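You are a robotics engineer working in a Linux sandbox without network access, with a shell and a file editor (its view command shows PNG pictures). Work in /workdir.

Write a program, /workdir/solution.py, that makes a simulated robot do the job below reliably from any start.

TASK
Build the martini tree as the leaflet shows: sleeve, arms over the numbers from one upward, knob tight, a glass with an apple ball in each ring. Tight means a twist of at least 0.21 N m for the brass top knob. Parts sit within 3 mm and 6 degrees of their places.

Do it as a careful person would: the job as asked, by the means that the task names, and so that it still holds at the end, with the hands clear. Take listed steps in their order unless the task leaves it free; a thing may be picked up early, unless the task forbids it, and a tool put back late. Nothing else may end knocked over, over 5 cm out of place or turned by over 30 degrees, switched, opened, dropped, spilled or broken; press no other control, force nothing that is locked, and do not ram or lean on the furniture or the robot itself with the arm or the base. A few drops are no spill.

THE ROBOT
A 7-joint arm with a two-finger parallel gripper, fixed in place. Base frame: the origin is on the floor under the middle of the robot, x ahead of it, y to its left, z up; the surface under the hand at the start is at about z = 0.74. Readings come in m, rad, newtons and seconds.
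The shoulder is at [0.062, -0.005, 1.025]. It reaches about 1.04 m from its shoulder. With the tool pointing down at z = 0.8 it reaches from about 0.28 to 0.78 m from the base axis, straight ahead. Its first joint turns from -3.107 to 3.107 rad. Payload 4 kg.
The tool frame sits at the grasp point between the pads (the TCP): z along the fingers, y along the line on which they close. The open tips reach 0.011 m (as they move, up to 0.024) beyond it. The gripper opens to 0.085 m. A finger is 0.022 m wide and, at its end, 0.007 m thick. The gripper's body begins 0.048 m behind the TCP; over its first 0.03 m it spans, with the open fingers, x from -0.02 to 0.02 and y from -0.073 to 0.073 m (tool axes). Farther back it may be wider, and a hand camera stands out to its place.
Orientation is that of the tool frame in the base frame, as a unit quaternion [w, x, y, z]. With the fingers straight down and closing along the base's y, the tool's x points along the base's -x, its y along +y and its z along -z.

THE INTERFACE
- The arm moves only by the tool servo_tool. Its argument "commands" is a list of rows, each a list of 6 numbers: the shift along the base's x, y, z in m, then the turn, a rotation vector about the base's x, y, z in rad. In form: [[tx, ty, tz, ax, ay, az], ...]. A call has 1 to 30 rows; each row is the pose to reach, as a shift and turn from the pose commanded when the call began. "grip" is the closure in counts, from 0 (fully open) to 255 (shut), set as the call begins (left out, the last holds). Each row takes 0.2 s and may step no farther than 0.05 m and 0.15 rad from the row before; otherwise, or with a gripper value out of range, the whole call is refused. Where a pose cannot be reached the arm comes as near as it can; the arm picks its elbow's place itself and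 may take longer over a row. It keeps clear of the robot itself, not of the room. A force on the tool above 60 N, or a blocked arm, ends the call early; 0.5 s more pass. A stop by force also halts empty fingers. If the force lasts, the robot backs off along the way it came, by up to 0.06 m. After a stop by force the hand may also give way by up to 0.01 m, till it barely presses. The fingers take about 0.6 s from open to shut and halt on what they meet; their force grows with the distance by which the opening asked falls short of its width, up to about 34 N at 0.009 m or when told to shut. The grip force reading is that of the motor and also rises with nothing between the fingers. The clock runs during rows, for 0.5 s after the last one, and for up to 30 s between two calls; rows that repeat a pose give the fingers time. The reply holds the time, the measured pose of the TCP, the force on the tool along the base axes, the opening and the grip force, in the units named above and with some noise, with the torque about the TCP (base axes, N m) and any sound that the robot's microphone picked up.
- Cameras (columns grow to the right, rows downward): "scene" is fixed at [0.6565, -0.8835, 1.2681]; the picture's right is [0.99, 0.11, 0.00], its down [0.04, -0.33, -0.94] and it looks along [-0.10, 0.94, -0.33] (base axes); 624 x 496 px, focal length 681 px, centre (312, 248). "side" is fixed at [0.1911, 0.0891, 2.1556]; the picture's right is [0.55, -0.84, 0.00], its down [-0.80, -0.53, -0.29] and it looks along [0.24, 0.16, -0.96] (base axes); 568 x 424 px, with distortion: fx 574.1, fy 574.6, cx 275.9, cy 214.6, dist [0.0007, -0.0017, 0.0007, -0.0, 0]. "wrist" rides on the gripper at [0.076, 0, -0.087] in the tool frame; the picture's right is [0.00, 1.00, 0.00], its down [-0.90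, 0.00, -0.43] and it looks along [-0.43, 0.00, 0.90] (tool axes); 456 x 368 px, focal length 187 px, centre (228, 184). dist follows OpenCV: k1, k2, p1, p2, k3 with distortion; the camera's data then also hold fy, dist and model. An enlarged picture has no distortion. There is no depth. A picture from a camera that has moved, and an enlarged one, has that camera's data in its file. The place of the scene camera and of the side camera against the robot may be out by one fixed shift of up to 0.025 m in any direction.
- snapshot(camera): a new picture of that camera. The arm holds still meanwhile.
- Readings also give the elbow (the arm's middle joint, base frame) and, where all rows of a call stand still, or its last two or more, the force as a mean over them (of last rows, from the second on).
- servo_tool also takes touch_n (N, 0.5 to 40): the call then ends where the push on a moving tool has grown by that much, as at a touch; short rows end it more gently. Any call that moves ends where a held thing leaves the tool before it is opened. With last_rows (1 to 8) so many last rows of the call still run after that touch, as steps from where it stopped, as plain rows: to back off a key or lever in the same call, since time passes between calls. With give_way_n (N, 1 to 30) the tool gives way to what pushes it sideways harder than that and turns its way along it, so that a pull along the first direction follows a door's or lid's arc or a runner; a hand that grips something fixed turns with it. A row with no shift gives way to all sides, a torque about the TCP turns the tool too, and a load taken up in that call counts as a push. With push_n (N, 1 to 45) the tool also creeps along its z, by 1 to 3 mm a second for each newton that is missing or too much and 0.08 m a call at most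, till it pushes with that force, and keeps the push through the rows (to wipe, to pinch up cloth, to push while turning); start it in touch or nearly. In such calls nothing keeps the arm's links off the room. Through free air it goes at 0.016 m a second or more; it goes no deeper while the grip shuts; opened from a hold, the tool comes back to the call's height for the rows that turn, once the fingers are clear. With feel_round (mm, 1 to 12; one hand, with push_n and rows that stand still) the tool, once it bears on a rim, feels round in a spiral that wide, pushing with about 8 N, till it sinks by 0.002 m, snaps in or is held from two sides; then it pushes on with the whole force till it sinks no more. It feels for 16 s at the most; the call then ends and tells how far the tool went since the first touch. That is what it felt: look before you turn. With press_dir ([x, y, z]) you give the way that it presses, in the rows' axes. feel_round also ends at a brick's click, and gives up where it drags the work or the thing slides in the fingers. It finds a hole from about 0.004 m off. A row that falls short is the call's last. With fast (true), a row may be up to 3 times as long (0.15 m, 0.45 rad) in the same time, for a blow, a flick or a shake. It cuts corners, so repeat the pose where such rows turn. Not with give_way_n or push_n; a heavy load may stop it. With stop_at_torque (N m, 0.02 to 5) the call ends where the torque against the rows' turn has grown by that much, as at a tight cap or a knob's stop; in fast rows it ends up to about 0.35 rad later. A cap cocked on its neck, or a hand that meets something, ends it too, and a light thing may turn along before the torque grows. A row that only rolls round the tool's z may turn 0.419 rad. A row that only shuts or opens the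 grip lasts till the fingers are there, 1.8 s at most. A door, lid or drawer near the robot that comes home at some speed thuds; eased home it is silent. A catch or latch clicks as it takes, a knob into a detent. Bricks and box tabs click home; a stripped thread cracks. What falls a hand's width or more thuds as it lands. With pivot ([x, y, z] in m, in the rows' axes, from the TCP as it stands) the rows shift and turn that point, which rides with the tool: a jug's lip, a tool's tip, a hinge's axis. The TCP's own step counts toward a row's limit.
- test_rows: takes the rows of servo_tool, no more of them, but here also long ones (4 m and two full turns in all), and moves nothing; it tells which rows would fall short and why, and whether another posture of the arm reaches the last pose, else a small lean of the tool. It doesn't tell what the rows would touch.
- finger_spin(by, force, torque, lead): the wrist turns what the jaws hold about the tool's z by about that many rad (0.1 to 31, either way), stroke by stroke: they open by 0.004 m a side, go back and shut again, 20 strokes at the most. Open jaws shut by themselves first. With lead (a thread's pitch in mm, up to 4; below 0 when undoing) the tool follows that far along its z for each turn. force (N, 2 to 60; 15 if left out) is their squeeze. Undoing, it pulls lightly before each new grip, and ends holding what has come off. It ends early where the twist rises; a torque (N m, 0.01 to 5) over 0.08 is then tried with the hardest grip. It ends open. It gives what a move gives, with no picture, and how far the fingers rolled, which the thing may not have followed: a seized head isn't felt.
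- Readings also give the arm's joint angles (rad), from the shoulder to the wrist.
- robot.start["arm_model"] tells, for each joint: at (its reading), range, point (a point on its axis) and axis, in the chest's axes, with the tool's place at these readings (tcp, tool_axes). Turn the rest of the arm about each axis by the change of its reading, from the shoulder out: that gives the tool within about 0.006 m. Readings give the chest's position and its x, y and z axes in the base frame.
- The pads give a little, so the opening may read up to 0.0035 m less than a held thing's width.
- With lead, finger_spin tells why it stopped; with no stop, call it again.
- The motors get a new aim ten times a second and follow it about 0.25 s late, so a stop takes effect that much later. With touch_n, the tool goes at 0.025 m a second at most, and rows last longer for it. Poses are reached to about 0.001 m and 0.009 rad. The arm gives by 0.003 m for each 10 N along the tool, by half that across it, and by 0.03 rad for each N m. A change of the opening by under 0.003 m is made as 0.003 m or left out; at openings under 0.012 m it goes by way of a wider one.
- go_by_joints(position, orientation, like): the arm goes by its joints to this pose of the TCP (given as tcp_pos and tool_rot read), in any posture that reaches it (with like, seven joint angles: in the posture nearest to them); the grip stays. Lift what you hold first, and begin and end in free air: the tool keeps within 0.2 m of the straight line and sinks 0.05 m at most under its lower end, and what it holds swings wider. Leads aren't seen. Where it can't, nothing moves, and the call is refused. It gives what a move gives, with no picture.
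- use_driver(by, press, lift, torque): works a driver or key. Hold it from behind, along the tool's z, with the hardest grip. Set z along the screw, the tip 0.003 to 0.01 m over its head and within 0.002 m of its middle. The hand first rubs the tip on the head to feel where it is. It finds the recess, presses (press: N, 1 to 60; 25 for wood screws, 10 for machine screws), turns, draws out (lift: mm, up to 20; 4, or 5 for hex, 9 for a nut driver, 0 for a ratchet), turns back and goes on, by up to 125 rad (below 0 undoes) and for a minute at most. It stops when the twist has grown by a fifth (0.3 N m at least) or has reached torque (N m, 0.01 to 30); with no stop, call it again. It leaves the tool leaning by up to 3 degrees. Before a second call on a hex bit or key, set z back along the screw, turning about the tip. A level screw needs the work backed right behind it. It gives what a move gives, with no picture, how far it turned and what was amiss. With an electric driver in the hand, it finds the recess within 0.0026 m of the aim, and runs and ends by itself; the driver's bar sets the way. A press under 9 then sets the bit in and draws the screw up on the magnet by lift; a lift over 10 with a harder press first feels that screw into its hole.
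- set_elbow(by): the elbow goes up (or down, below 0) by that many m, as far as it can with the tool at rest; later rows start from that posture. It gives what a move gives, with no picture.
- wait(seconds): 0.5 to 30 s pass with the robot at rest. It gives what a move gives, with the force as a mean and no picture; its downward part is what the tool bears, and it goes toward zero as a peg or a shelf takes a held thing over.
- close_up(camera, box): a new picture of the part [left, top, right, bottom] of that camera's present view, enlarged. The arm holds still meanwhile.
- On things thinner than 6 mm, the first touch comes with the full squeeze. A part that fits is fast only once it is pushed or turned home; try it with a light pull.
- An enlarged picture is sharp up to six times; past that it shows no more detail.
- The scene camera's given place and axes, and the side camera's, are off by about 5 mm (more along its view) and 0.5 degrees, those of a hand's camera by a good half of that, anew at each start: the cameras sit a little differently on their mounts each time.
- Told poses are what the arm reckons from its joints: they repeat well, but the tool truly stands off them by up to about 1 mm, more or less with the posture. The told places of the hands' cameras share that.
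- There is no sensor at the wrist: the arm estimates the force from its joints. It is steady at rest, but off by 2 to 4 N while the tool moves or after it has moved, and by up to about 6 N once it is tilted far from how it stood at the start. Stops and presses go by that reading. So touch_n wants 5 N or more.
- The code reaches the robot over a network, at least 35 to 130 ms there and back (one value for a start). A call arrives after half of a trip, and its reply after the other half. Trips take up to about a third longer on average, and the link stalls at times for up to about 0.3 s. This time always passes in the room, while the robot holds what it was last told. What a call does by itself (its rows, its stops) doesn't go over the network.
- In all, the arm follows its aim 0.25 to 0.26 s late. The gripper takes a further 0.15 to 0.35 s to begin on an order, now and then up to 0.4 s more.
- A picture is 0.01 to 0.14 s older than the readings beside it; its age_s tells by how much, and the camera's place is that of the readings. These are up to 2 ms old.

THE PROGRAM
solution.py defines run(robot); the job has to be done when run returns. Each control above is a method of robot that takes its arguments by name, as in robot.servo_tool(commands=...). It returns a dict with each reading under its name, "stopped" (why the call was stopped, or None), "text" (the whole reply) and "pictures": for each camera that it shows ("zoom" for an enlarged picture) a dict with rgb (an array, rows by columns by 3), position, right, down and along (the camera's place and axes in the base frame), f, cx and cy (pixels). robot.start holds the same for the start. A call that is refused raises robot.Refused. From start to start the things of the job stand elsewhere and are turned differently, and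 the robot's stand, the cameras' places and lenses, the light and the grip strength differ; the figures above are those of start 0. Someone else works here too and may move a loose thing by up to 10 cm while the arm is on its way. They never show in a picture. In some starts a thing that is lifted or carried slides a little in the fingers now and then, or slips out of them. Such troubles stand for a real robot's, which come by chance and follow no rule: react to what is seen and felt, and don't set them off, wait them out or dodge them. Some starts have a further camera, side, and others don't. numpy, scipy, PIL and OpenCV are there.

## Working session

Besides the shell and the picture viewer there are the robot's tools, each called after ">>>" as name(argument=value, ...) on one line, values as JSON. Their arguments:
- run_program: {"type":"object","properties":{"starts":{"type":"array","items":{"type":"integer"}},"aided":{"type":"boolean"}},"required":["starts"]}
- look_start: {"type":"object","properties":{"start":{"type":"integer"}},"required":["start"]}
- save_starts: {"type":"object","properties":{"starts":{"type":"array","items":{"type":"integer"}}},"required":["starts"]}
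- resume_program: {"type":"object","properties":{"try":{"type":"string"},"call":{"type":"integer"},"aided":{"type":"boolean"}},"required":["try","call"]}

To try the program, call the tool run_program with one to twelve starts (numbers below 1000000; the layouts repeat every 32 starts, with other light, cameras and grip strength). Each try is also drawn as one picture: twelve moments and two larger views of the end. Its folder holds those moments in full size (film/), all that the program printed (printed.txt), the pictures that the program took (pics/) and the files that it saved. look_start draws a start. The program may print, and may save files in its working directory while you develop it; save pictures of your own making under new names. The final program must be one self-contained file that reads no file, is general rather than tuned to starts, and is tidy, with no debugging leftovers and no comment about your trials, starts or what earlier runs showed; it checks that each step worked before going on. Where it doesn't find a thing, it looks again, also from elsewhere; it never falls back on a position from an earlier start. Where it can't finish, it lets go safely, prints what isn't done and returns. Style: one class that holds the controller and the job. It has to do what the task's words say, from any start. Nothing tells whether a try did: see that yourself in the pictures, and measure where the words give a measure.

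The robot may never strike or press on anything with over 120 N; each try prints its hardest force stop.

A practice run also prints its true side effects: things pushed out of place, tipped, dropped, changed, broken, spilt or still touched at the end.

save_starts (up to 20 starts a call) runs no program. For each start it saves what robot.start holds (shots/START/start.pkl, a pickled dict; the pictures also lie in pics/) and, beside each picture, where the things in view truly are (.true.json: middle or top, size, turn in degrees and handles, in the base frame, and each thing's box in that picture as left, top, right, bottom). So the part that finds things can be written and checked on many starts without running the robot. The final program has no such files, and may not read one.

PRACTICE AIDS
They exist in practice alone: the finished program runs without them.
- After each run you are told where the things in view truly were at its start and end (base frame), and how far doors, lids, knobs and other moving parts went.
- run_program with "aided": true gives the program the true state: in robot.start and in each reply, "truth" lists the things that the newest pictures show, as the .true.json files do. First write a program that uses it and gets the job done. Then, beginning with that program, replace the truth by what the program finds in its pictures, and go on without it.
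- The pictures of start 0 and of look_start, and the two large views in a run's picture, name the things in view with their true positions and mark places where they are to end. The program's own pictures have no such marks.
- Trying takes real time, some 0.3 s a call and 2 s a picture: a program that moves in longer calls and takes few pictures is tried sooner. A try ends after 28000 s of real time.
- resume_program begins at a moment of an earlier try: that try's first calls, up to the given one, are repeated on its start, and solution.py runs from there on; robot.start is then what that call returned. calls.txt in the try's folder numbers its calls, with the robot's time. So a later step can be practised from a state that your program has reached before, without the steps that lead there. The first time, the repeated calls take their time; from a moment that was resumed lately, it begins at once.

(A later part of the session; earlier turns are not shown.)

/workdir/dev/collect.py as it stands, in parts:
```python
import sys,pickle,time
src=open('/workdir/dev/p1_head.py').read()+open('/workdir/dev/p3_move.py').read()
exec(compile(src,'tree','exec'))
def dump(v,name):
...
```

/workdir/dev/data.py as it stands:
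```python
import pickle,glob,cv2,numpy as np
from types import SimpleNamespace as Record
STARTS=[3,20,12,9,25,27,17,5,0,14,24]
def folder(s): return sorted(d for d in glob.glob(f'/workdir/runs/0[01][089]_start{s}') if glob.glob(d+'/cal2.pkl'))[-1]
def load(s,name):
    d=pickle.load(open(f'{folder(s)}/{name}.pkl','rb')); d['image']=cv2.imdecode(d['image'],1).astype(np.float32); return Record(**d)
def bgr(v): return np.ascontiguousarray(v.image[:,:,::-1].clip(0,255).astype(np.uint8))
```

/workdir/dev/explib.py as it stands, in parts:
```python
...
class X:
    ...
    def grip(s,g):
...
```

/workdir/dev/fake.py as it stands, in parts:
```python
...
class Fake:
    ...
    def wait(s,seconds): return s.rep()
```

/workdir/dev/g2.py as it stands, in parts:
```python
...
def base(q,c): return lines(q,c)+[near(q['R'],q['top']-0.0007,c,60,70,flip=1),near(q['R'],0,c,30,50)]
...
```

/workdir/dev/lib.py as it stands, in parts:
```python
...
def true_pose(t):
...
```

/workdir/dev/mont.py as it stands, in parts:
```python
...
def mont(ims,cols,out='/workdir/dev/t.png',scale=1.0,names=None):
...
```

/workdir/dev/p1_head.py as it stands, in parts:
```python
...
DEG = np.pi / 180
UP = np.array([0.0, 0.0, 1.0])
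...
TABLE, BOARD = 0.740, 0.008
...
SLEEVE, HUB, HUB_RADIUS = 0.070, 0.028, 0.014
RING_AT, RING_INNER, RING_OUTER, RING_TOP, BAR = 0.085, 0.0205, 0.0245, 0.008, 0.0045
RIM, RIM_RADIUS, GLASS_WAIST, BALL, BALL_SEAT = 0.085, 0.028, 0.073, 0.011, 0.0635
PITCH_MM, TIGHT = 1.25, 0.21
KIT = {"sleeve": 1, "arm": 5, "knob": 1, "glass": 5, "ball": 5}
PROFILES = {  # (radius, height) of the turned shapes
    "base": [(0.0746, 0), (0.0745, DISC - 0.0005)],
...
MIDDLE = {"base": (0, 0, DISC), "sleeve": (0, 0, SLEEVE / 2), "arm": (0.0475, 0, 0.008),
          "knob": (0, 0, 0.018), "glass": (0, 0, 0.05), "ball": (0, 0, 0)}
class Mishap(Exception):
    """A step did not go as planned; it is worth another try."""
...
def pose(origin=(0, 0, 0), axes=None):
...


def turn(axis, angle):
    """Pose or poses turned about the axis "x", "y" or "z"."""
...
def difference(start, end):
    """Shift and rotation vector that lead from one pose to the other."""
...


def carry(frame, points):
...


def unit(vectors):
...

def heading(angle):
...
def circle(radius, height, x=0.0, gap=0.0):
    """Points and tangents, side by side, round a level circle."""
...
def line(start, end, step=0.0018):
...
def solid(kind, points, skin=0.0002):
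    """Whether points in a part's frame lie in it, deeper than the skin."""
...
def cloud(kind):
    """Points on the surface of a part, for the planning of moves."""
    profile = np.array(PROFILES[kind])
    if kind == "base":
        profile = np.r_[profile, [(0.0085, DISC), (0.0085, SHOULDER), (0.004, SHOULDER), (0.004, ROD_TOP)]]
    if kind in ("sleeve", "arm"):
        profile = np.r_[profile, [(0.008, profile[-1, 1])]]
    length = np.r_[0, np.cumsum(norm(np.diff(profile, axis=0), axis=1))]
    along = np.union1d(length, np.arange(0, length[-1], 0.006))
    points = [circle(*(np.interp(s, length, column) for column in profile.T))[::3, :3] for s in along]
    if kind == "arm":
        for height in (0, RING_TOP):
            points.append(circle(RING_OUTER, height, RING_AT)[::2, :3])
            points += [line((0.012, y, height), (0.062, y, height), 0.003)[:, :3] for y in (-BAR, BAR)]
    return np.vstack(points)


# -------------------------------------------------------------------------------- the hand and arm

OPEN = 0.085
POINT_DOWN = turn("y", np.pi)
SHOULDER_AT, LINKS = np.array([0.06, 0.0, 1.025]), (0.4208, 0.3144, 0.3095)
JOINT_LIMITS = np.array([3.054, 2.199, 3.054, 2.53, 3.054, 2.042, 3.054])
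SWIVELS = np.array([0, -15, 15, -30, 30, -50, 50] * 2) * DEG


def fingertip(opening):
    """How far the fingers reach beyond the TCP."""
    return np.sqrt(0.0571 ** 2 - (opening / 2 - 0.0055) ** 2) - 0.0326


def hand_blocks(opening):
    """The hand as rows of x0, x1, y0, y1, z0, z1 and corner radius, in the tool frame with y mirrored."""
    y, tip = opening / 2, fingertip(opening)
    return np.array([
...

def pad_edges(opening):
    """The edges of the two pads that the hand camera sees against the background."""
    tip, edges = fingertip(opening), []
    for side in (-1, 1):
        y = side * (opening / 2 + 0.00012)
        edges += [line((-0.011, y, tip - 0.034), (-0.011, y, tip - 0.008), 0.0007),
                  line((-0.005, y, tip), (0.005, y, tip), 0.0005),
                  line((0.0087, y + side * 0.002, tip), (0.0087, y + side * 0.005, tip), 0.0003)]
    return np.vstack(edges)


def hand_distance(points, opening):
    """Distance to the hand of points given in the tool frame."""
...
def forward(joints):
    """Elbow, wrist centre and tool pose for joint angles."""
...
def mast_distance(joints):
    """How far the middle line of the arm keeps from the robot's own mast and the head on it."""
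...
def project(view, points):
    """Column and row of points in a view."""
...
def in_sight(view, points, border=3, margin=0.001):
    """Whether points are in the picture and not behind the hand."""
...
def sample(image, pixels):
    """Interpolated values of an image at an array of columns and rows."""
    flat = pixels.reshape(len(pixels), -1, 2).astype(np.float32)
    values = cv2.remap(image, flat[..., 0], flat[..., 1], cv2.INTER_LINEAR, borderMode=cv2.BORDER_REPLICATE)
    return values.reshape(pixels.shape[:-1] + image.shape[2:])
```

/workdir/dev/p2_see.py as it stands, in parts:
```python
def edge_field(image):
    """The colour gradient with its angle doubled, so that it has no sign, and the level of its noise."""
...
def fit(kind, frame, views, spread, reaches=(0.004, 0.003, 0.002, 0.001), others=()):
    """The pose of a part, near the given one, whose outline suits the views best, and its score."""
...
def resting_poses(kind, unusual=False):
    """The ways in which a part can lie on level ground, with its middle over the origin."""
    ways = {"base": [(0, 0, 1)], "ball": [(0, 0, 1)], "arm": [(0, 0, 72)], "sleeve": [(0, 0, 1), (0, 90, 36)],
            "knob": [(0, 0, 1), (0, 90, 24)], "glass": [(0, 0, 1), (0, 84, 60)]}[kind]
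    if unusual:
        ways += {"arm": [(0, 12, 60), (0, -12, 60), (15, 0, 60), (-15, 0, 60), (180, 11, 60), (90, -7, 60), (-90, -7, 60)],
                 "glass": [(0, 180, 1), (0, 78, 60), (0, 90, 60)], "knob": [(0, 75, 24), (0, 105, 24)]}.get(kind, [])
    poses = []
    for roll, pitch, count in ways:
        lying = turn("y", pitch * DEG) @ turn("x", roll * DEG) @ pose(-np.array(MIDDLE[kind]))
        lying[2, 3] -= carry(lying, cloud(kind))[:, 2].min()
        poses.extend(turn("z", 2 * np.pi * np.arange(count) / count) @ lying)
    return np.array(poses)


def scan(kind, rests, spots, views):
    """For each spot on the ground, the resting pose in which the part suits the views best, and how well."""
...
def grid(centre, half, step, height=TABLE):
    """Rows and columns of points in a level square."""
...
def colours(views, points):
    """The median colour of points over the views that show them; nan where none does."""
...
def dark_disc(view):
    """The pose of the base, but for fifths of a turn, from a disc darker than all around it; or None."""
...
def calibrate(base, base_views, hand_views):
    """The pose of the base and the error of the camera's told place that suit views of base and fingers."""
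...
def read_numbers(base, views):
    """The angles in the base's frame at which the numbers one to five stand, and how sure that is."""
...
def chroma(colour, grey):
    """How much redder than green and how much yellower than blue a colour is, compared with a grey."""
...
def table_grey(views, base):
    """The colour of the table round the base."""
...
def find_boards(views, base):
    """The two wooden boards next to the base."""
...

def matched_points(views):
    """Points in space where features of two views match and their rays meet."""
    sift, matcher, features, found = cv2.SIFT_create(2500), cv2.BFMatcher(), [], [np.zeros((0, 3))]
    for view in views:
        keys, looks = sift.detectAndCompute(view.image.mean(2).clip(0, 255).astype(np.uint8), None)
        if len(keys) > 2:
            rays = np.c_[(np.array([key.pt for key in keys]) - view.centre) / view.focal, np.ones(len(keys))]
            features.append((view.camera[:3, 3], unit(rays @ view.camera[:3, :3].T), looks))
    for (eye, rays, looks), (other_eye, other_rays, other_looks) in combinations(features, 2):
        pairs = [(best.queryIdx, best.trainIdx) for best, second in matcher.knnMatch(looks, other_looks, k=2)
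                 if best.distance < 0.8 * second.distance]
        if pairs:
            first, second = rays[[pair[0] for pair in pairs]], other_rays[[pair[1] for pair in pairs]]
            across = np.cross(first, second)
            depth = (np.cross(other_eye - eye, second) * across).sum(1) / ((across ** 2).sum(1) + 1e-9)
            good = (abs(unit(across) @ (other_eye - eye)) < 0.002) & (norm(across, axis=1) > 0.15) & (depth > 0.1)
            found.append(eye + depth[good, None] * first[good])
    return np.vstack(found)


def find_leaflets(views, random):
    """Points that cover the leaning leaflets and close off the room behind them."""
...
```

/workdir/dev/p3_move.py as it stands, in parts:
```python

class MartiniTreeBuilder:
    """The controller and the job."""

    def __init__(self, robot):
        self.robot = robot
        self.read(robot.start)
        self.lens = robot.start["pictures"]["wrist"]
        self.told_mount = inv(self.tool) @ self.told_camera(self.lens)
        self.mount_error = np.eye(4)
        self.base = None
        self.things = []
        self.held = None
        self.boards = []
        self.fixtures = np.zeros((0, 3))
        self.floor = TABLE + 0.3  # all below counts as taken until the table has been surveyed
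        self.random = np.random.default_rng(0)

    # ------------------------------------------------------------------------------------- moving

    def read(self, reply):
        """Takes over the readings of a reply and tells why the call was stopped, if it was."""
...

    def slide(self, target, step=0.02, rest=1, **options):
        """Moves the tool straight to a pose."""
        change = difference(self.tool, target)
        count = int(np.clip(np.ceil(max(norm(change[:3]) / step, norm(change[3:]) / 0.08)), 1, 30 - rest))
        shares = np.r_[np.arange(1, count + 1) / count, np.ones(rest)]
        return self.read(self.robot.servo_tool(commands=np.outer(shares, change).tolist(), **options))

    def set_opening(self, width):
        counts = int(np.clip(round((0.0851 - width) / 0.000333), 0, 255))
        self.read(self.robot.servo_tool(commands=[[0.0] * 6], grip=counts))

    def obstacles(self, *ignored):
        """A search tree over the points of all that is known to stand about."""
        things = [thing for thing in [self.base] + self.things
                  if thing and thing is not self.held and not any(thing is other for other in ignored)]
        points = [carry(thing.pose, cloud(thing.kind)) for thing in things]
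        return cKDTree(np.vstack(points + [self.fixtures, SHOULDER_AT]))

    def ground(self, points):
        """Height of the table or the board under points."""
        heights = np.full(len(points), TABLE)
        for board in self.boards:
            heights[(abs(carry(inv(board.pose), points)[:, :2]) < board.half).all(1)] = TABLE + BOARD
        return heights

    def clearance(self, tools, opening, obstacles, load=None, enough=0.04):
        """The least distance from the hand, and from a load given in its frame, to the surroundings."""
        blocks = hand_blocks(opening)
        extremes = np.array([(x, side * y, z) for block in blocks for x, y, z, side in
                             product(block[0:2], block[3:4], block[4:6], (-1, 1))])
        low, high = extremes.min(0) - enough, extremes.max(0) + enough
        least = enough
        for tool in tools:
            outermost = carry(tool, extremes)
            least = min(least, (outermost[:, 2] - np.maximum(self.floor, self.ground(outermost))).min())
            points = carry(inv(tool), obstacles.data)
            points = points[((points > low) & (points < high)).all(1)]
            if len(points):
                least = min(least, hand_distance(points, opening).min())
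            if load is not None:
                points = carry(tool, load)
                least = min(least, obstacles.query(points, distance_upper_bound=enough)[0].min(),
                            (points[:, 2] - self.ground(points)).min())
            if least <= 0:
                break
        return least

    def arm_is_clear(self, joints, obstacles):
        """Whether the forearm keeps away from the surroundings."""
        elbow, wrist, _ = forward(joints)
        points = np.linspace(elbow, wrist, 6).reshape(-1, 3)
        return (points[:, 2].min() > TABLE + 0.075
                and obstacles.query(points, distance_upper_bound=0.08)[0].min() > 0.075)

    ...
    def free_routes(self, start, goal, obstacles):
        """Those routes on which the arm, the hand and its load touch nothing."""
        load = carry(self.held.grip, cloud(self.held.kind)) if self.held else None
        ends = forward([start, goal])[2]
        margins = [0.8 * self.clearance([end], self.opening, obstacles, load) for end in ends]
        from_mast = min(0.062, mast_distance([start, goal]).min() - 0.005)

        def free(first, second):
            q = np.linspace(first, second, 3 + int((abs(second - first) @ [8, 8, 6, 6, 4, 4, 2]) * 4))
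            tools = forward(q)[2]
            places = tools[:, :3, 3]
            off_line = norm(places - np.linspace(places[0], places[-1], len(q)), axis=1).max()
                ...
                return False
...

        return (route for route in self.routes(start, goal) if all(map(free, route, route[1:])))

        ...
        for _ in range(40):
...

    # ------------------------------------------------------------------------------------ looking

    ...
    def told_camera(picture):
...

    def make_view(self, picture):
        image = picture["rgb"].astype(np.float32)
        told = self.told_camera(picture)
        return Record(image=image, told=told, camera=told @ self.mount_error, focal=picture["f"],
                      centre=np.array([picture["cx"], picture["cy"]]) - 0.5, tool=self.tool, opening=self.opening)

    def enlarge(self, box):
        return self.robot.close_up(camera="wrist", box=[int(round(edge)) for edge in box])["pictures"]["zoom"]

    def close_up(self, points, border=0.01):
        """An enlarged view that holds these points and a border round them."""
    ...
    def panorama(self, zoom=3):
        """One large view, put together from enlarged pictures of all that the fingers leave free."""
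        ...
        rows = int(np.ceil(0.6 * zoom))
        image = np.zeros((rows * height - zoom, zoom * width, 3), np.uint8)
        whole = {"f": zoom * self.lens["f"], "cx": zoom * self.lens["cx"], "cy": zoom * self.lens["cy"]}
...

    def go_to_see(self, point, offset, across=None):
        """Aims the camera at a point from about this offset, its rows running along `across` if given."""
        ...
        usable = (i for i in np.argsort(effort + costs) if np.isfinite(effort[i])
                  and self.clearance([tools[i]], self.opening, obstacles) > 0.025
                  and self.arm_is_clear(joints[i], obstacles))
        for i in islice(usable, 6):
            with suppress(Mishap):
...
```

View /workdir/dev/t.png

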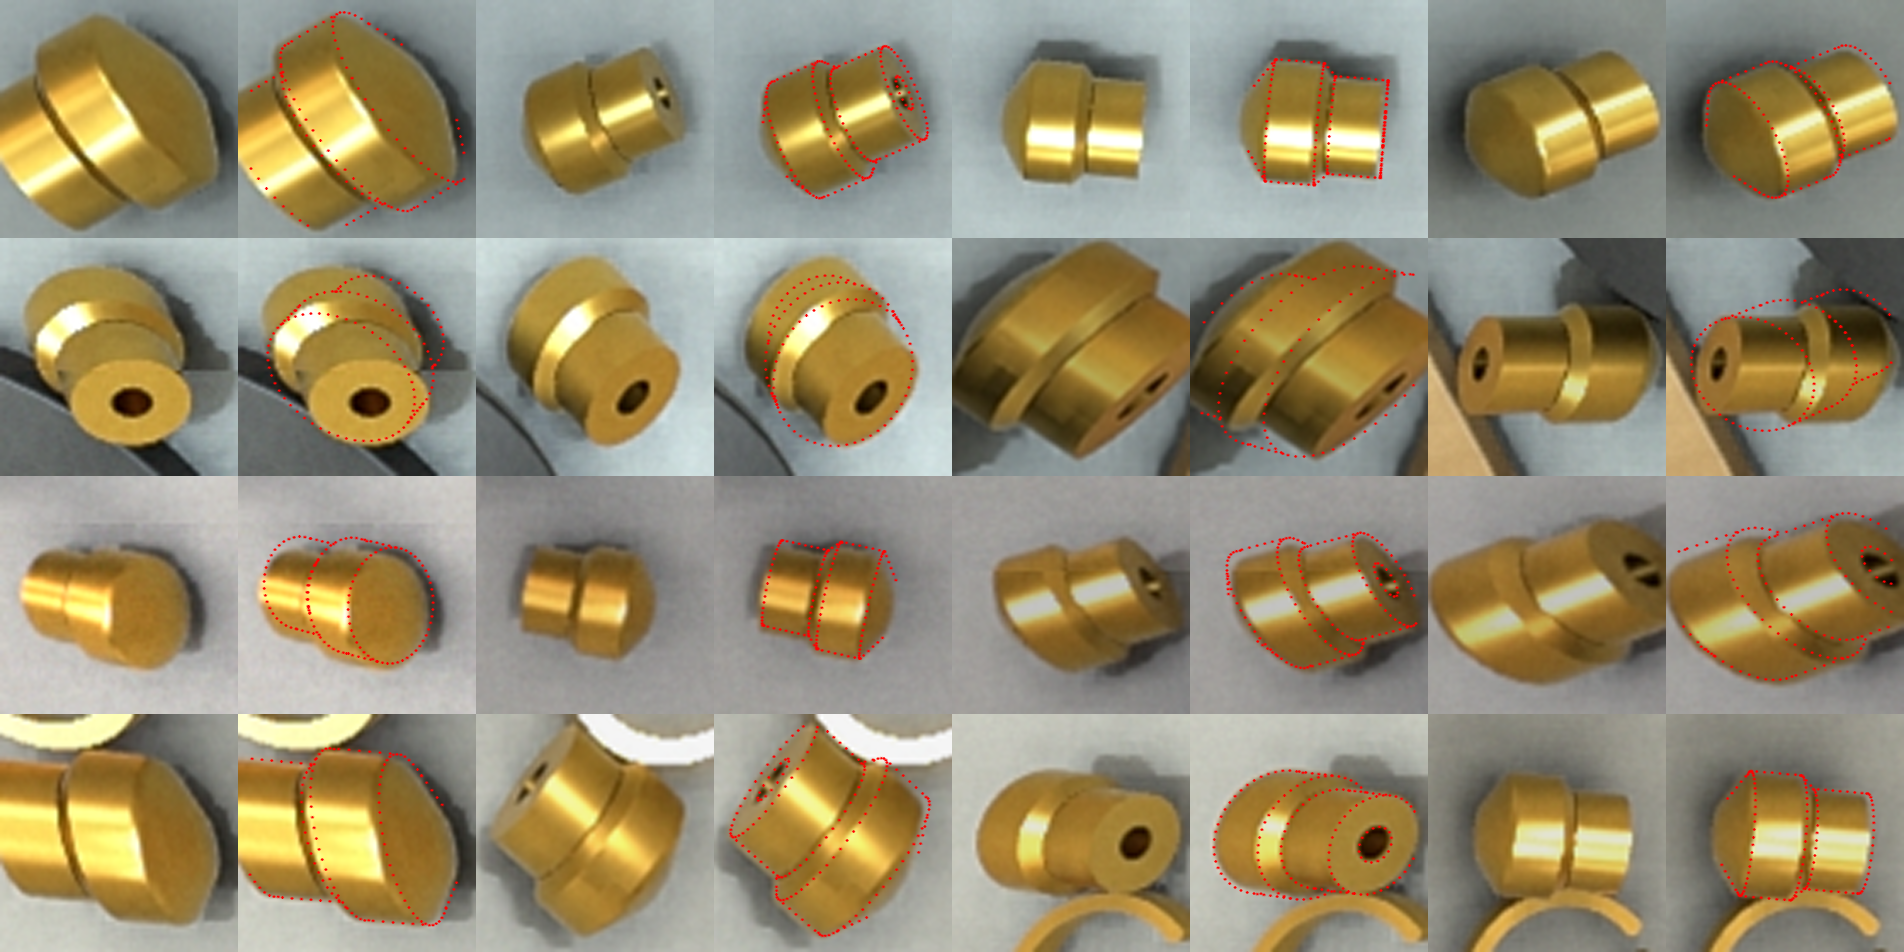

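```bash
cd /workdir/dev; git init -q . 2>/dev/null; mv p3_move.py p4_move.py; rm -f m_*.png; python - <<'E'
s=open('p1_head.py').read()
old=s[s.index("    length = np.r_[0, np.cumsum"):s.index("# -------------------------------------------------------------------------------- the hand and arm")]
new='''    length = np.r_[0, np.cumsum(norm(np.diff(profile, axis=0), axis=1))]
    along = np.union1d(length, np.arange(0, length[-1], 0.004))
    rings = zip(*(np.interp(along, length, column) for column in profile.T))
    points = [circle(radius, height)[::1 if radius > 0.04 else 2, :3] for radius, height in rings]
    if kind == "arm":
        for height in (0, RING_TOP):
            points.append(circle(RING_OUTER, height, RING_AT)[::2, :3])
            points += [line((0.012, y, height), (0.062, y, height), 0.003)[:, :3] for y in (-BAR, BAR)]
    return np.vstack(points)


def middle(thing):
    return carry(thing.pose, MIDDLE[thing.kind])


def surface(thing):
    return carry(thing.pose, cloud(thing.kind))


def overlap(first, second):
    """Whether two things, as they were seen, reach too far into each other to be both there."""
    return norm(middle(first) - middle(second)) < 0.15 and any(
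        solid(one.kind, carry(inv(one.pose), np.vstack([surface(other), middle(other)])), 0.003).any()
        for one, other in ((first, second), (second, first)))


'''
s=s.replace(old,new)
open('p1_head.py','w').write(s)

s=open('p2_see.py').read()
old=s[s.index('    ways = {"base"'):s.index("    poses = []\n")]
new='''    ways = {"base": [(0, 0, 1)], "ball": [(0, 0, 1)], "arm": [(0, 0, 72)], "sleeve": [(0, 0, 1), (0, 90, 36)],
            "knob": [(0, 0, 1), (0, 90, 20), (0, 77, 20), (0, 108, 20), (0, 125, 18)],
            "glass": [(0, 0, 1), (0, 84, 60)]}[kind]
    if unusual:
        ways += {"arm": [(0, 11, 60), (0, -12, 60), (17, 0, 60), (-17, 0, 60), (180, -11, 60), (90, -7, 60), (-90, -7, 60)],
                 "glass": [(0, 180, 1), (0, 77, 60), (0, 91, 60), (0, 12, 12)], "sleeve": [(0, 82, 36), (0, 12, 12)],
                 "knob": [(0, 143, 12), (0, 161, 8), (0, 180, 1), (0, 20, 8)]}.get(kind, [])
'''
s=s.replace(old,new)
s=s.replace('''def matched_points(views):''','''def find_table(views, base):
    """The outline of as much of the table as the views show."""
    points = grid(base[:3, 3], 0.9, 0.008)
    plain = (abs(sum(chroma(colours(views, points), table_grey(views, base)))) < 0.08).astype(np.uint8)
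    count, parts = cv2.connectedComponents(cv2.morphologyEx(plain, cv2.MORPH_OPEN, np.ones((5, 5))))
    near = norm(points - base[:3, 3], axis=2) < 0.35
    table = [part for part in range(1, count) if (parts[near] == part).sum() > 150]
    return cv2.convexHull(points[np.isin(parts, table), :2].astype(np.float32))[:, 0]


def within(border, points, margin=0.0):
    """Whether points lie over the convex hull of a border, farther inside than the margin."""
    sides = ConvexHull(border[:, :2]).equations
    return (points[:, :2] @ sides[:, :2].T + sides[:, 2]).max(1) < -margin


def fence(table):
    """Points that wall in the space over the table and between it and the robot."""
    posts = np.vstack([table, 0.3 * heading(np.arange(12) * 30 * DEG)[:, :2]])
    posts = posts[ConvexHull(posts).vertices]
    posts = np.vstack([np.linspace(a, b, int(norm(a - b) / 0.025) + 2) for a, b in zip(posts, np.roll(posts, 1, 0))])
    posts = posts[norm(posts, axis=1) > 0.33]
    return np.vstack([np.c_[posts, np.full(len(posts), height)] for height in np.arange(TABLE, 1.6, 0.03)])


def busy(views, points):
    """Whether most of the views that show a point, and two at least, show some edge near it."""
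    edged, shown = np.zeros((2, len(points)))
    for view in views:
        density = cv2.blur((norm(view.edges, axis=2) > 2 * view.noise).astype(np.float32), (41, 41))
        seen = in_sight(view, points, margin=0.003)
        columns, rows = project(view, points[seen]).astype(int).T
        edged[seen] += density[rows, columns] > 0.02
        shown += seen
    return (shown > 1) & (edged > 0.6 * shown)


def has_its_colour(thing, views, grey):
    """Tells a knob and a ball from other round things of their size."""
    colour = np.nanmedian(colours(views, middle(thing) + 0.4 * cloud("ball")), axis=0)
    redder, yellower = chroma(colour, grey)
    return {"knob": redder > 0 and yellower > 0.38, "ball": redder < 0.085}.get(thing.kind, True)


def search(kind, count, views, spots, known, grey, unusual):
    """Up to so many parts of a kind that the views show at the spots, apart from the known things."""
    rests = resting_poses(kind, unusual)
    best, scores = scan(kind, rests, spots, views)
    candidates, found = [], []
    for _ in range(2 * count + 10):
        index = scores.argmax()
        thing = Record(kind=kind, pose=pose(spots[index]) @ rests[best[index]])
        if scores[index] < 0.15:
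            break
        scores[norm(spots - spots[index], axis=1) < 0.012] = 0
        if not any(overlap(thing, other) for other in known):
            for reaches in ((0.005, 0.004, 0.003, 0.002), (0.002, 0.001)):
                thing.pose, thing.score = fit(kind, thing.pose, views, [0.003] * 3 + [0.15] * 3, reaches, known)
            if thing.score > SURE[kind] and has_its_colour(thing, views, grey):
                candidates.append(thing)
    for thing in sorted(candidates, key=lambda thing: -thing.score):
        if len(found) < count and not any(overlap(thing, other) for other in known + found):
            found.append(thing)
    return found


def matched_points(views):''')
open('p2_see.py','w').write(s)
s=open('p1_head.py').read()
s=s.replace('''KIT = {"sleeve": 1, "arm": 5, "knob": 1, "glass": 5, "ball": 5}
''','''KIT = {"arm": 5, "sleeve": 1, "glass": 5, "ball": 5, "knob": 1}
SURE = {"base": 0.5, "arm": 0.62, "sleeve": 0.55, "glass": 0.46, "ball": 0.5, "knob": 0.55}  # least score of a fit
''')
open('p1_head.py','w').write(s)
E
cat > p3_grip.py <<'E'


# ------------------------------------------------------------------------------------------- grips

WIDTH = {"sleeve": 2 * HUB_RADIUS, "arm": 2 * HUB_RADIUS, "knob": 0.030, "glass": 2 * RIM_RADIUS, "ball": 2 * BALL}
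SQUEEZE = {"sleeve": 0.028, "arm": 0.028, "knob": 0.030, "glass": 0.004, "ball": 0.002}
SLACK = 0.011  # by so much the fingers are wider than a part that they come to or leave
# Where a part may be held: height on its axis, depth behind the fingertips and cost; and the cost of each
# lean of the tool from that axis.  A lean above zero brings the camera towards the axis.
HOLDS = {"sleeve": [(0.052, 0.009, 0), (0.052, 0.0045, 0.3), (0.035, 0.0045, 0.8)], "arm": [(0.0235, 0.009, 0)],
         "knob": [(0.022, 0.009, 0), (0.022, 0.004, 0.3)], "glass": [(RIM, 0.008, 0)], "ball": [(0, 0.0035, 0)]}
LEANS = {"sleeve": {50: 0, 60: 0.2, 70: 0.8, -36: 1.5, -48: 1.5, -60: 2, 0: 2.5, 25: 2.5, 90: 2.5},
         "arm": {36: 0, 46: 0.1, 22: 0.2, 56: 0.4, 0: 0.6, 66: 1, -20: 1.5, -36: 1.5, -46: 1.8},
         "knob": {0: 0, 30: 0.5, 45: 0.5, 60: 0.8, -30: 1, -45: 1, -60: 1.5, 90: 1.5, 120: 2},
         "glass": {0: 0, 15: 0.1, 30: 0.3, 45: 0.6, 60: 1.2, -15: 0.6, -30: 1.2, -45: 1.8, -60: 2.4, 84: 2.5},
         "ball": {0: 0, 15: 0.4, 30: 1, 45: 2, -15: 0.5, -30: 1.2, -45: 2.4}}
AROUND = turn("z", np.arange(24) * 15 * DEG)
END_FOR_END = pose(SLEEVE * UP) @ turn("x", np.pi)


def holds(thing, level=False):
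    """Tool poses in a thing's frame at which it can be gripped, and their costs; with level, only along its axis."""
    tools, costs = [], []
    for frame in (np.eye(4), END_FOR_END) if thing.kind == "sleeve" else (np.eye(4),):
        upward = (thing.pose @ frame)[2]
        around = frame @ turn("z", np.arctan2(upward[1], upward[0])) @ AROUND
        for (height, depth, cost), (lean, more) in product(HOLDS[thing.kind], LEANS[thing.kind].items()):
            if not (level and lean):
                tools.extend(around @ pose(height * UP) @ turn("y", lean * DEG) @ POINT_DOWN
                             @ pose((depth - fingertip(WIDTH[thing.kind])) * UP))
                costs += [cost + more] * len(around)
    sideways, downward = (thing.pose @ tools)[:, 2, 1:3].T
    usable = (abs(sideways) < 0.4) & (downward < -0.3)
    return np.array(tools)[usable], (costs + 5 * abs(sideways))[usable]


def in_hand(kind, grip):
    """The pose of a part in the tool frame; a ball has no turn of its own and takes that of the hand."""
    return pose(grip[:3, 3], POINT_DOWN[:3, :3]) if kind == "ball" else grip


def lifted(frames, height):
    return pose(height * UP) @ frames


def between(path, step=0.016):
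    """Poses at short steps along a path that does not turn."""
    return np.concatenate([np.linspace(start, end, 2 + int(norm(end - start) / step)) for start, end in zip(path, path[1:])])
E
python - <<'E'
s=open('/workdir/dev/p4_move.py').read()
i=s.index("    # ------------------------------------------------------------------------------------ looking")
look=s[i:]; s=s[:i].rstrip()+"\n"
s=s.replace("\nclass MartiniTreeBuilder:","\n\nclass MartiniTreeBuilder:")
old=s[s.index("        self.base = None\n"):s.index("        self.random =")]
s=s.replace(old,'''        self.base = None
        self.numbers = None  # angles of the numbers one to five in the base's frame
        self.loose = []      # the parts that lie about
        self.mounted = []    # the parts on the tree, each with its seat in the base's frame
        self.held = None     # the part in the hand, with its grip: its pose in the tool frame
        self.boards, self.table, self.grey = [], None, None
        self.fixtures = np.zeros((0, 3))
        self.floor = TABLE + 0.3  # all below counts as taken until the table has been surveyed
''')
old=s[s.index("    def obstacles(self"):s.index("    def ground(self")]
s=s.replace(old,'''    def tree(self):
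        """The base and all that is on it."""
        for thing in self.mounted:
            thing.pose = self.base.pose @ thing.seat
        return [self.base] + self.mounted if self.base else []

    def obstacles(self, things=None):
        """A search tree over the points of the room and of these things, or of all that stand about."""
        things = self.tree() + self.loose if things is None else things
        return cKDTree(np.vstack([*map(surface, things), self.fixtures, SHOULDER_AT]), balanced_tree=False)

''')
old=s[s.index("    def clearance(self"):s.index("    def arm_is_clear")]
s=s.replace(old,'''    def headroom(self, tools, opening):
        """How far the hand keeps above the table, and above the boards with their rings and pegs."""
        points = (hand_corners(opening) @ np.swapaxes(np.array(tools)[:, :3], 1, 2)).reshape(-1, 3)
        return (points[:, 2] - np.maximum(self.floor, TABLE + 1.3 * (self.ground(points) - TABLE))).min()

    @staticmethod
    def clearance(tools, opening, obstacles, enough=0.03):
        """The least distance from the hand to the obstacles."""
        corners = hand_corners(opening)[:, :3]
        low, high, least = corners.min(0) - enough, corners.max(0) + enough, enough
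        for tool in tools:
            points = carry(inv(tool), obstacles.data[obstacles.query_ball_point(carry(tool, -0.16 * UP), 0.25)])
            points = points[((points > low) & (points < high)).all(1)]
            least = min(least, hand_distance(points, opening).min(initial=enough))
            if least <= 0:
                break
        return least

''')
old=s[s.index("        load = carry(self.held.grip"):s.index("        return (route for route")]
s=s.replace(old,'''        def room(tool):
            least = min(self.clearance([tool], self.opening, obstacles), 0.6 * self.headroom([tool], self.opening))
            if self.held:
                load = carry(tool @ self.held.grip, cloud(self.held.kind)[::3])
                least = min(least, obstacles.query(load, distance_upper_bound=0.03)[0].min(),
                            0.6 * (load[:, 2] - self.ground(load)).min())
            return least

        ends = forward([start, goal])[2]
        margins = [min(room(end) * 0.8, room(end) - 0.002) for end in ends]
        from_mast = min(0.062, mast_distance([start, goal]).min() - 0.005)

        def free(first, second):
            q = np.linspace(first, second, 3 + int((abs(second - first) @ [8, 8, 6, 6, 4, 4, 2]) * 4))
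            tools = forward(q)[2]
            places = tools[:, :3, 3]
            off_line = norm(places - np.linspace(places[0], places[-1], len(q)), axis=1).max()
            if off_line > 0.17 or places[:, 2].min() < min(places[[0, -1], 2]) - 0.04:
                return False
            needed = np.min([margin + 0.2 * norm(places - end[:3, 3], axis=1)
                             for margin, end in zip(margins, ends)], 0).clip(None, 0.028)
            return (mast_distance(q).min() > from_mast and self.arm_is_clear(q, obstacles)
                    and all(room(tools[i]) >= needed[i] for i in np.argsort(places[:, 2])))

''')
s=s.replace('''    def slide(self, target, step=0.02, rest=1, **options):''','''    def slide(self, target, step=0.02, rest=1, **options):''')
s=s.replace('''    def set_opening(self, width):''','''    def settle(self, target):
        """Brings the tool to a pose as exactly as the arm can."""
        for _ in range(4):
            change = difference(self.tool, target)
            if norm(change[:3]) < 0.00012 and norm(change[3:]) < 0.002:
                break
            if self.slide(target, step=0.012, rest=2):
                raise Mishap(f"a move was stopped: {self.reply['stopped']}")

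    def set_opening(self, width):''')
open('/workdir/dev/p4_move.py','w').write(s)

look="\n"+look
look=look.replace('''        told = self.told_camera(picture)
        return Record(image=image, told=told, camera=told @ self.mount_error, focal=picture["f"],
                      centre=np.array([picture["cx"], picture["cy"]]) - 0.5, tool=self.tool, opening=self.opening)
''','''        told = self.told_camera(picture)
        edges, noise = edge_field(image)
        return Record(image=image, edges=edges, noise=noise, planes=None, told=told, camera=told @ self.mount_error,
                      focal=picture["f"], centre=np.array([picture["cx"], picture["cy"]]) - 0.5,
                      tool=self.tool, opening=self.opening)
''')
look=look.replace("zoom * width, 3), np.uint8)","zoom * width, 3), np.float32)")
look=look.replace('''                                  borderMode=cv2.BORDER_REPLICATE)
            image[row * height:, column * width:] = part[row * height:, column * width:]
''','''                                  borderMode=cv2.BORDER_REPLICATE).astype(np.float32)
            top, left = row * height, column * width
            if column or row:  # each picture has its own exposure
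                seam = np.s_[top:top + height, left - 1] if column else np.s_[top - 1, :width]
                part *= np.median((image[seam] + 1) / (part[seam] + 1))
            image[top:top + height, left:left + width] = part[top:top + height, left:left + width]
''')
look=look.replace('''                  and self.clearance([tools[i]], self.opening, obstacles) > 0.025
''','''                  and self.clearance([tools[i]], self.opening, obstacles) > 0.025
                  and self.headroom([tools[i]], self.opening) > 0.03
''')
look+='''
    def measure(self, thing, views, shift=0.002, twist=0.05, reach=0.004):
        """Fits a thing to views, near where it is thought to be; tells whether it is there."""
        others = [other for other in self.tree() + self.loose + [self.held] if other and other is not thing
                  and norm(middle(other) - middle(thing)) < 0.25]
        spread = np.r_[np.broadcast_to(shift, 3), np.broadcast_to(twist, 3)]
        frame, thing.score = fit(thing.kind, thing.pose, views, spread, np.geomspace(reach, 0.0008, 5), others)
        if thing.score > 0.8 * SURE[thing.kind]:
            thing.pose = frame
        return thing.score > 0.8 * SURE[thing.kind]

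    def find_base(self):
        """Finds the base, and with it the true place of the camera on the hand, and reads the numbers."""
        self.slide(lifted(self.tool, max(0, TABLE + 0.38 - self.tool[2, 3])))
        for azimuth in (22, -20, 55, 0, -55, 40):
            with suppress(Mishap):
                outward = heading(azimuth * DEG)
                self.go_to_see(0.56 * outward + TABLE * UP, 0.52 * UP - 0.04 * outward, np.cross(UP, outward))
                overview = self.panorama(2)
                frame = dark_disc(overview)
                if frame is not None and self.study_base(frame):
                    overview.camera = overview.told @ self.mount_error
                    self.boards = find_boards([overview], self.base.pose)
                    return
        raise Mishap("did not find the base")

    def study_base(self, frame):
        base_views, hand_views = [], []
        for angle in (-100, 0, 100):
            side = carry(turn("z", angle * DEG), unit(frame[:3, 3] * (-1, -1, 0)))
            self.go_to_see(frame[:3, 3] + 0.05 * UP, 0.12 * side + 0.4 * UP, np.cross(UP, side))
            self.read(self.robot.wait(seconds=0.5))
            base_views.append(self.close_up(carry(frame, cloud("base"))))
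            hand_views += [self.close_up(carry(self.tool, pad[:, :3]), 0.009) for pad in np.split(pad_edges(self.opening), 2)]
        frame, error, score = calibrate(frame, base_views, hand_views)
        numbers, likeness = read_numbers(frame, base_views)
        if score > SURE["base"] and likeness > 0.6:
            self.base, self.mount_error, self.numbers = Record(kind="base", pose=frame), error, numbers
        return self.base is not None

    def survey(self):
        """Looks over the table from several places and takes stock of the parts that lie about."""
        centre = self.base.pose[:3, 3]
        outward = unit(centre * (1, 1, 0))
        if self.boards:
            ends = [centre] + [board.pose[:3, 3] for board in self.boards]
            along = unit(ends[-1] - ends[-2])
        else:
            along = np.cross(UP, outward)
        along *= np.sign(along @ (self.tool[:3, 3] - centre) + 1e-6)
        outward = unit(outward - along * (along @ outward))
        views = []
        for aside, out, back in ((0.33, 0.01, 0.2), (0, 0, 0.2), (-0.33, 0.01, 0.2),
                                 (-0.38, 0.05, 0.03), (-0.15, 0.04, 0.03), (0.15, 0.04, 0.03), (0.38, 0.05, 0.03)):
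            with suppress(Mishap):
                aside, out = self.random.normal((aside, out), 0.015)
                self.go_to_see(centre + aside * along + out * outward, 0.46 * UP - back * outward, along)
                views.append(self.panorama())
        self.take_stock(views)

    def take_stock(self, views):
        if self.table is None:
            self.grey, self.table = table_grey(views, self.base.pose), find_table(views, self.base.pose)
            self.boards = find_boards(views, self.base.pose)
            self.fixtures = np.vstack(find_leaflets(views, self.random) + [fence(self.table)])
            self.floor = TABLE
        spots = grid(self.base.pose[:3, 3], 0.62, 0.002).reshape(-1, 3)
        spots = spots[within(self.table, spots, -0.02) & (norm(spots[:, :2], axis=1) < 1.0)]
        spots = spots[cKDTree(self.fixtures[:, :2]).query(spots[:, :2], distance_upper_bound=0.007)[0] > 0.007]
        spots = spots[busy(views, spots + 0.02 * UP)]
        spots[:, 2] = self.ground(spots)
        self.loose = []
        for unusual, kind in product((False, True), KIT):
            known = self.tree() + self.loose
            missing = KIT[kind] - sum(thing.kind == kind for thing in known + [self.held] if thing)
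            if missing and not (unusual and kind == "ball"):
                self.loose += search(kind, missing, views, spots, known, self.grey, unusual)
'''
open('/workdir/dev/p5_look.py','w').write(look)
s=open('/workdir/dev/p1_head.py').read()
s=s.replace('''def pad_edges(opening):''','''def hand_corners(opening):
    """The corners of the hand's blocks, with a fourth column of ones."""
    return np.array([(x, side * block[3], z, 1) for block in hand_blocks(opening)
                     for x, z, side in product(block[0:2], block[4:6], (-1, 1))])


def pad_edges(opening):''')
open('/workdir/dev/p1_head.py','w').write(s)
E
cat > t_stock.py <<'E'
exec(open('/workdir/dev/lib.py').read()); exec(open('/workdir/dev/fake.py').read())
import pickle
cal=pickle.load(open('cal.pkl','rb'))
for s in [int(a) for a in sys.argv[1:]]:
    f,E=cal[s]; V=[load(s,f'surv{i}',E) for i in range(7)]
    b=MartiniTreeBuilder(Fake(s)); b.base=Record(kind='base',pose=f); b.mount_error=E; b.numbers=read_numbers(f,[load(s,f'cal{i}',E) for i in range(3)])[0]
    t0=time.time(); b.take_stock(V)
    T=[true_pose(t) for t in true_things(s) if t['name'] in ('long brass sleeve','brass tree arm','tasting glass','apple ball')]
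    row=[]
    for t in b.loose:
        c=carry(t.pose,{'arm':(0.0475,0,0.014),'glass':(0,0,0.0425)}.get(t.kind,MIDDLE[t.kind])); d=min([norm(c-u[1]) for u in T if u[0]==t.kind],default=9)
        row.append(f'{t.kind[0]}{t.score:.2f}'+(f'[{d*1000:.0f}]' if d<0.02 else '')+(f'<{np.degrees(np.arccos(t.pose[2,2])):.0f}' if t.pose[2,2]<0.997 and t.kind!='ball' else ''))
    print(s,len(b.loose),round(time.time()-t0),len(b.fixtures),' '.join(row),flush=True)
    d=dict(vars(b)); [d.pop(k) for k in('robot','reply','lens')]; pickle.dump(d,open(f'stock{s}.pkl','wb'))
E
export OMP_NUM_THREADS=1; python t_stock.py 3 20 12 9 25 & sleep 1; python t_stock.py 27 17 5 0 14 24 > /tmp/o2; wait; cat /tmp/o2
```

```text
3 17 45 11403 a0.93[2] a0.93[2] a0.90[1] a0.89[1] a0.88[2] s0.80[2] g0.80[2] g0.76[1] g0.74[1] g0.63[2] g0.56[2]<86 b0.87[1] b0.84 b0.83[0] b0.77[1] b0.64[1] k0.60<92
20 17 55 4988 a0.93[2] a0.93[2] a0.91[2] a0.86[3] a0.82[2] s0.90[2] g0.77[3] g0.75[2] g0.73[2] g0.69[2] g0.61[2]<82 b0.77[2] b0.76[2] b0.75 b0.74[2] b0.57[2] k0.85
12 11 47 7020 a0.91[2]<11 a0.91[2] a0.91[2] a0.89[2] a0.86[2] s0.87[2]<90 g0.73[3] g0.71[2] b0.78[2] b0.76[2] k0.83<145
9 17 40 8354 a0.93[2] a0.92[2] a0.91[2] a0.84[2] a0.82[2]<5 s0.90[2] g0.76[2] g0.76[1] g0.75[1] g0.73[2]<83 g0.72[0]<84 b0.85[1] b0.83 b0.81[1] b0.72[1] b0.69[2] k0.81
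25 15 99 8328 a0.80[1] a0.80[2] a0.78[1] a0.78[3] s0.68[2]<90 g0.65[3] g0.62[3] g0.61[3] g0.59[3] g0.57[2]<85 b0.72 b0.71[2] b0.65[2] b0.64[3] b0.57[2]
27 17 43 8412 a0.90[1] a0.90[2] a0.89[1] a0.88[2] a0.87[2] s0.77[1]<90 g0.78[3] g0.76[3] g0.70[3] g0.69[4] g0.67[3]<83 b0.82[2] b0.81[3] b0.77[4] b0.77[3] b0.68 k0.71<93
17 12 65 7658 s0.69[4]<89 g0.72[1] g0.70[2]<84 g0.69[2] g0.68[2] g0.61[3] b0.85 b0.77[1] b0.77[1] b0.70[3] b0.70[2] k0.78
5 17 41 9059 a0.89[2] a0.86[3] a0.85[2] a0.84[3] a0.81[2] s0.82[2] g0.69[2] g0.68[3] g0.66[3] g0.65[2] g0.56[3] b0.75[2] b0.71[3] b0.69[3] b0.60 b0.55[4] k0.72
0 17 42 8412 a0.91[3] a0.90[3] a0.87[3] a0.87[3] a0.86[4] s0.89[3] g0.75[2] g0.75[2] g0.74[2] g0.73[3] g0.68[3] b0.83[2] b0.80[2] b0.80[2] b0.75[2] b0.74 k0.86
14 17 44 8740 a0.91[2] a0.90[1] a0.89[1] a0.89[2] a0.86[1]<8 s0.75[1]<90 g0.68[1] g0.67[1] g0.66[2] g0.66[1]<83 g0.57[2] b0.81 b0.77[2] b0.76[1] b0.73[2] b0.70[3] k0.83
24 17 43 8682 a0.93[1] a0.92[1] a0.92[0] a0.91[1] a0.88[1] s0.85[1]<90 g0.78[2] g0.76[2] g0.74[2] g0.70[1]<83 g0.61[2] b0.80[1] b0.75 b0.75[2] b0.73[1] b0.71[3] k0.79
```

```bash
cd /workdir/dev; cat > t_tab.py <<'E'
exec(open('/workdir/dev/lib.py').read())
import pickle
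cal=pickle.load(open('cal.pkl','rb')); ims=[]
for s in STARTS:
    f,E=cal[s]; O=[load(s,f'surv{i}',E) for i in range(7)]
    points = grid(f[:3,3], 0.9, 0.006, TABLE)
    c=colours(O, points); g=table_grey(O, f); r,y=chroma(c,g)
    im=np.nan_to_num(c)[...,::-1].clip(0,255).astype(np.uint8)
    m=np.dstack([(abs(r+y)<0.08)*255,np.nan_to_num(r+y)*600,np.nan_to_num(-r-y)*600]).clip(0,255).astype(np.uint8)
    t=find_table(O,f)
    for i in(im,m): cv2.polylines(i,[((t-points[0,0,:2])/0.006).astype(np.int32)],True,(0,0,255))
    ims+= [im,m]
mont(ims,6)
E
python t_tab.py; python -m cProfile -s tottime t_stock.py 3 | head -25
```

```text
3 17 47 11403 a0.93[2] a0.93[2] a0.90[1] a0.89[1] a0.88[2] s0.80[2] g0.80[2] g0.76[1] g0.74[1] g0.63[2] g0.56[2]<86 b0.87[1] b0.84 b0.83[0] b0.77[1] b0.64[1] k0.60<92
         6574273 function calls (6557870 primitive calls) in 48.976 seconds

   Ordered by: internal time

   ncalls  tottime  percall  cumtime  percall filename:lineno(function)
     9164   10.356    0.001   10.356    0.001 {method 'take' of 'numpy.ndarray' objects}
   131641    7.950    0.000    7.950    0.000 {method 'reduce' of 'numpy.ufunc' objects}
        5    7.624    1.525   29.173    5.835 tree.py:521(scan)
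    73777    2.984    0.000    2.984    0.000 tree.py:355(project)
     3605    1.825    0.001    5.579    0.002 tree.py:279(behind_hand)
     6572    1.641    0.000    4.086    0.001 tree.py:406(nearest_edges)
        7    1.526    0.218    1.526    0.218 {method 'detectAndCompute' of 'cv2.Feature2D' objects}
    14203    0.783    0.000    3.586    0.000 tree.py:400(normals_of)
    85912    0.617    0.000    0.648    0.000 tree.py:81(carry)
     8139    0.584    0.000    0.865    0.000 tree.py:130(solid)
    79083    0.580    0.000    1.902    0.000 _linalg.py:2623(norm)
     6777    0.556    0.000    0.556    0.000 {remap}
       21    0.453    0.022    0.453    0.022 {method 'knnMatch' of 'cv2.DescriptorMatcher' objects}
    34159    0.440    0.000    0.580    0.000 _index_tricks_impl.py:344(__getitem__)
     1920    0.422    0.000    2.908    0.002 tree.py:148(outline)
      292    0.421    0.001    7.033    0.024 tree.py:445(adjust)
   239326    0.378    0.000    0.381    0.000 {built-in method numpy.array}
       63    0.364    0.006    0.364    0.006 {method 'argsort' of 'numpy.ndarray' objects}
    46847    0.349    0.000    1.406    0.000 tree.py:85(unit)
```

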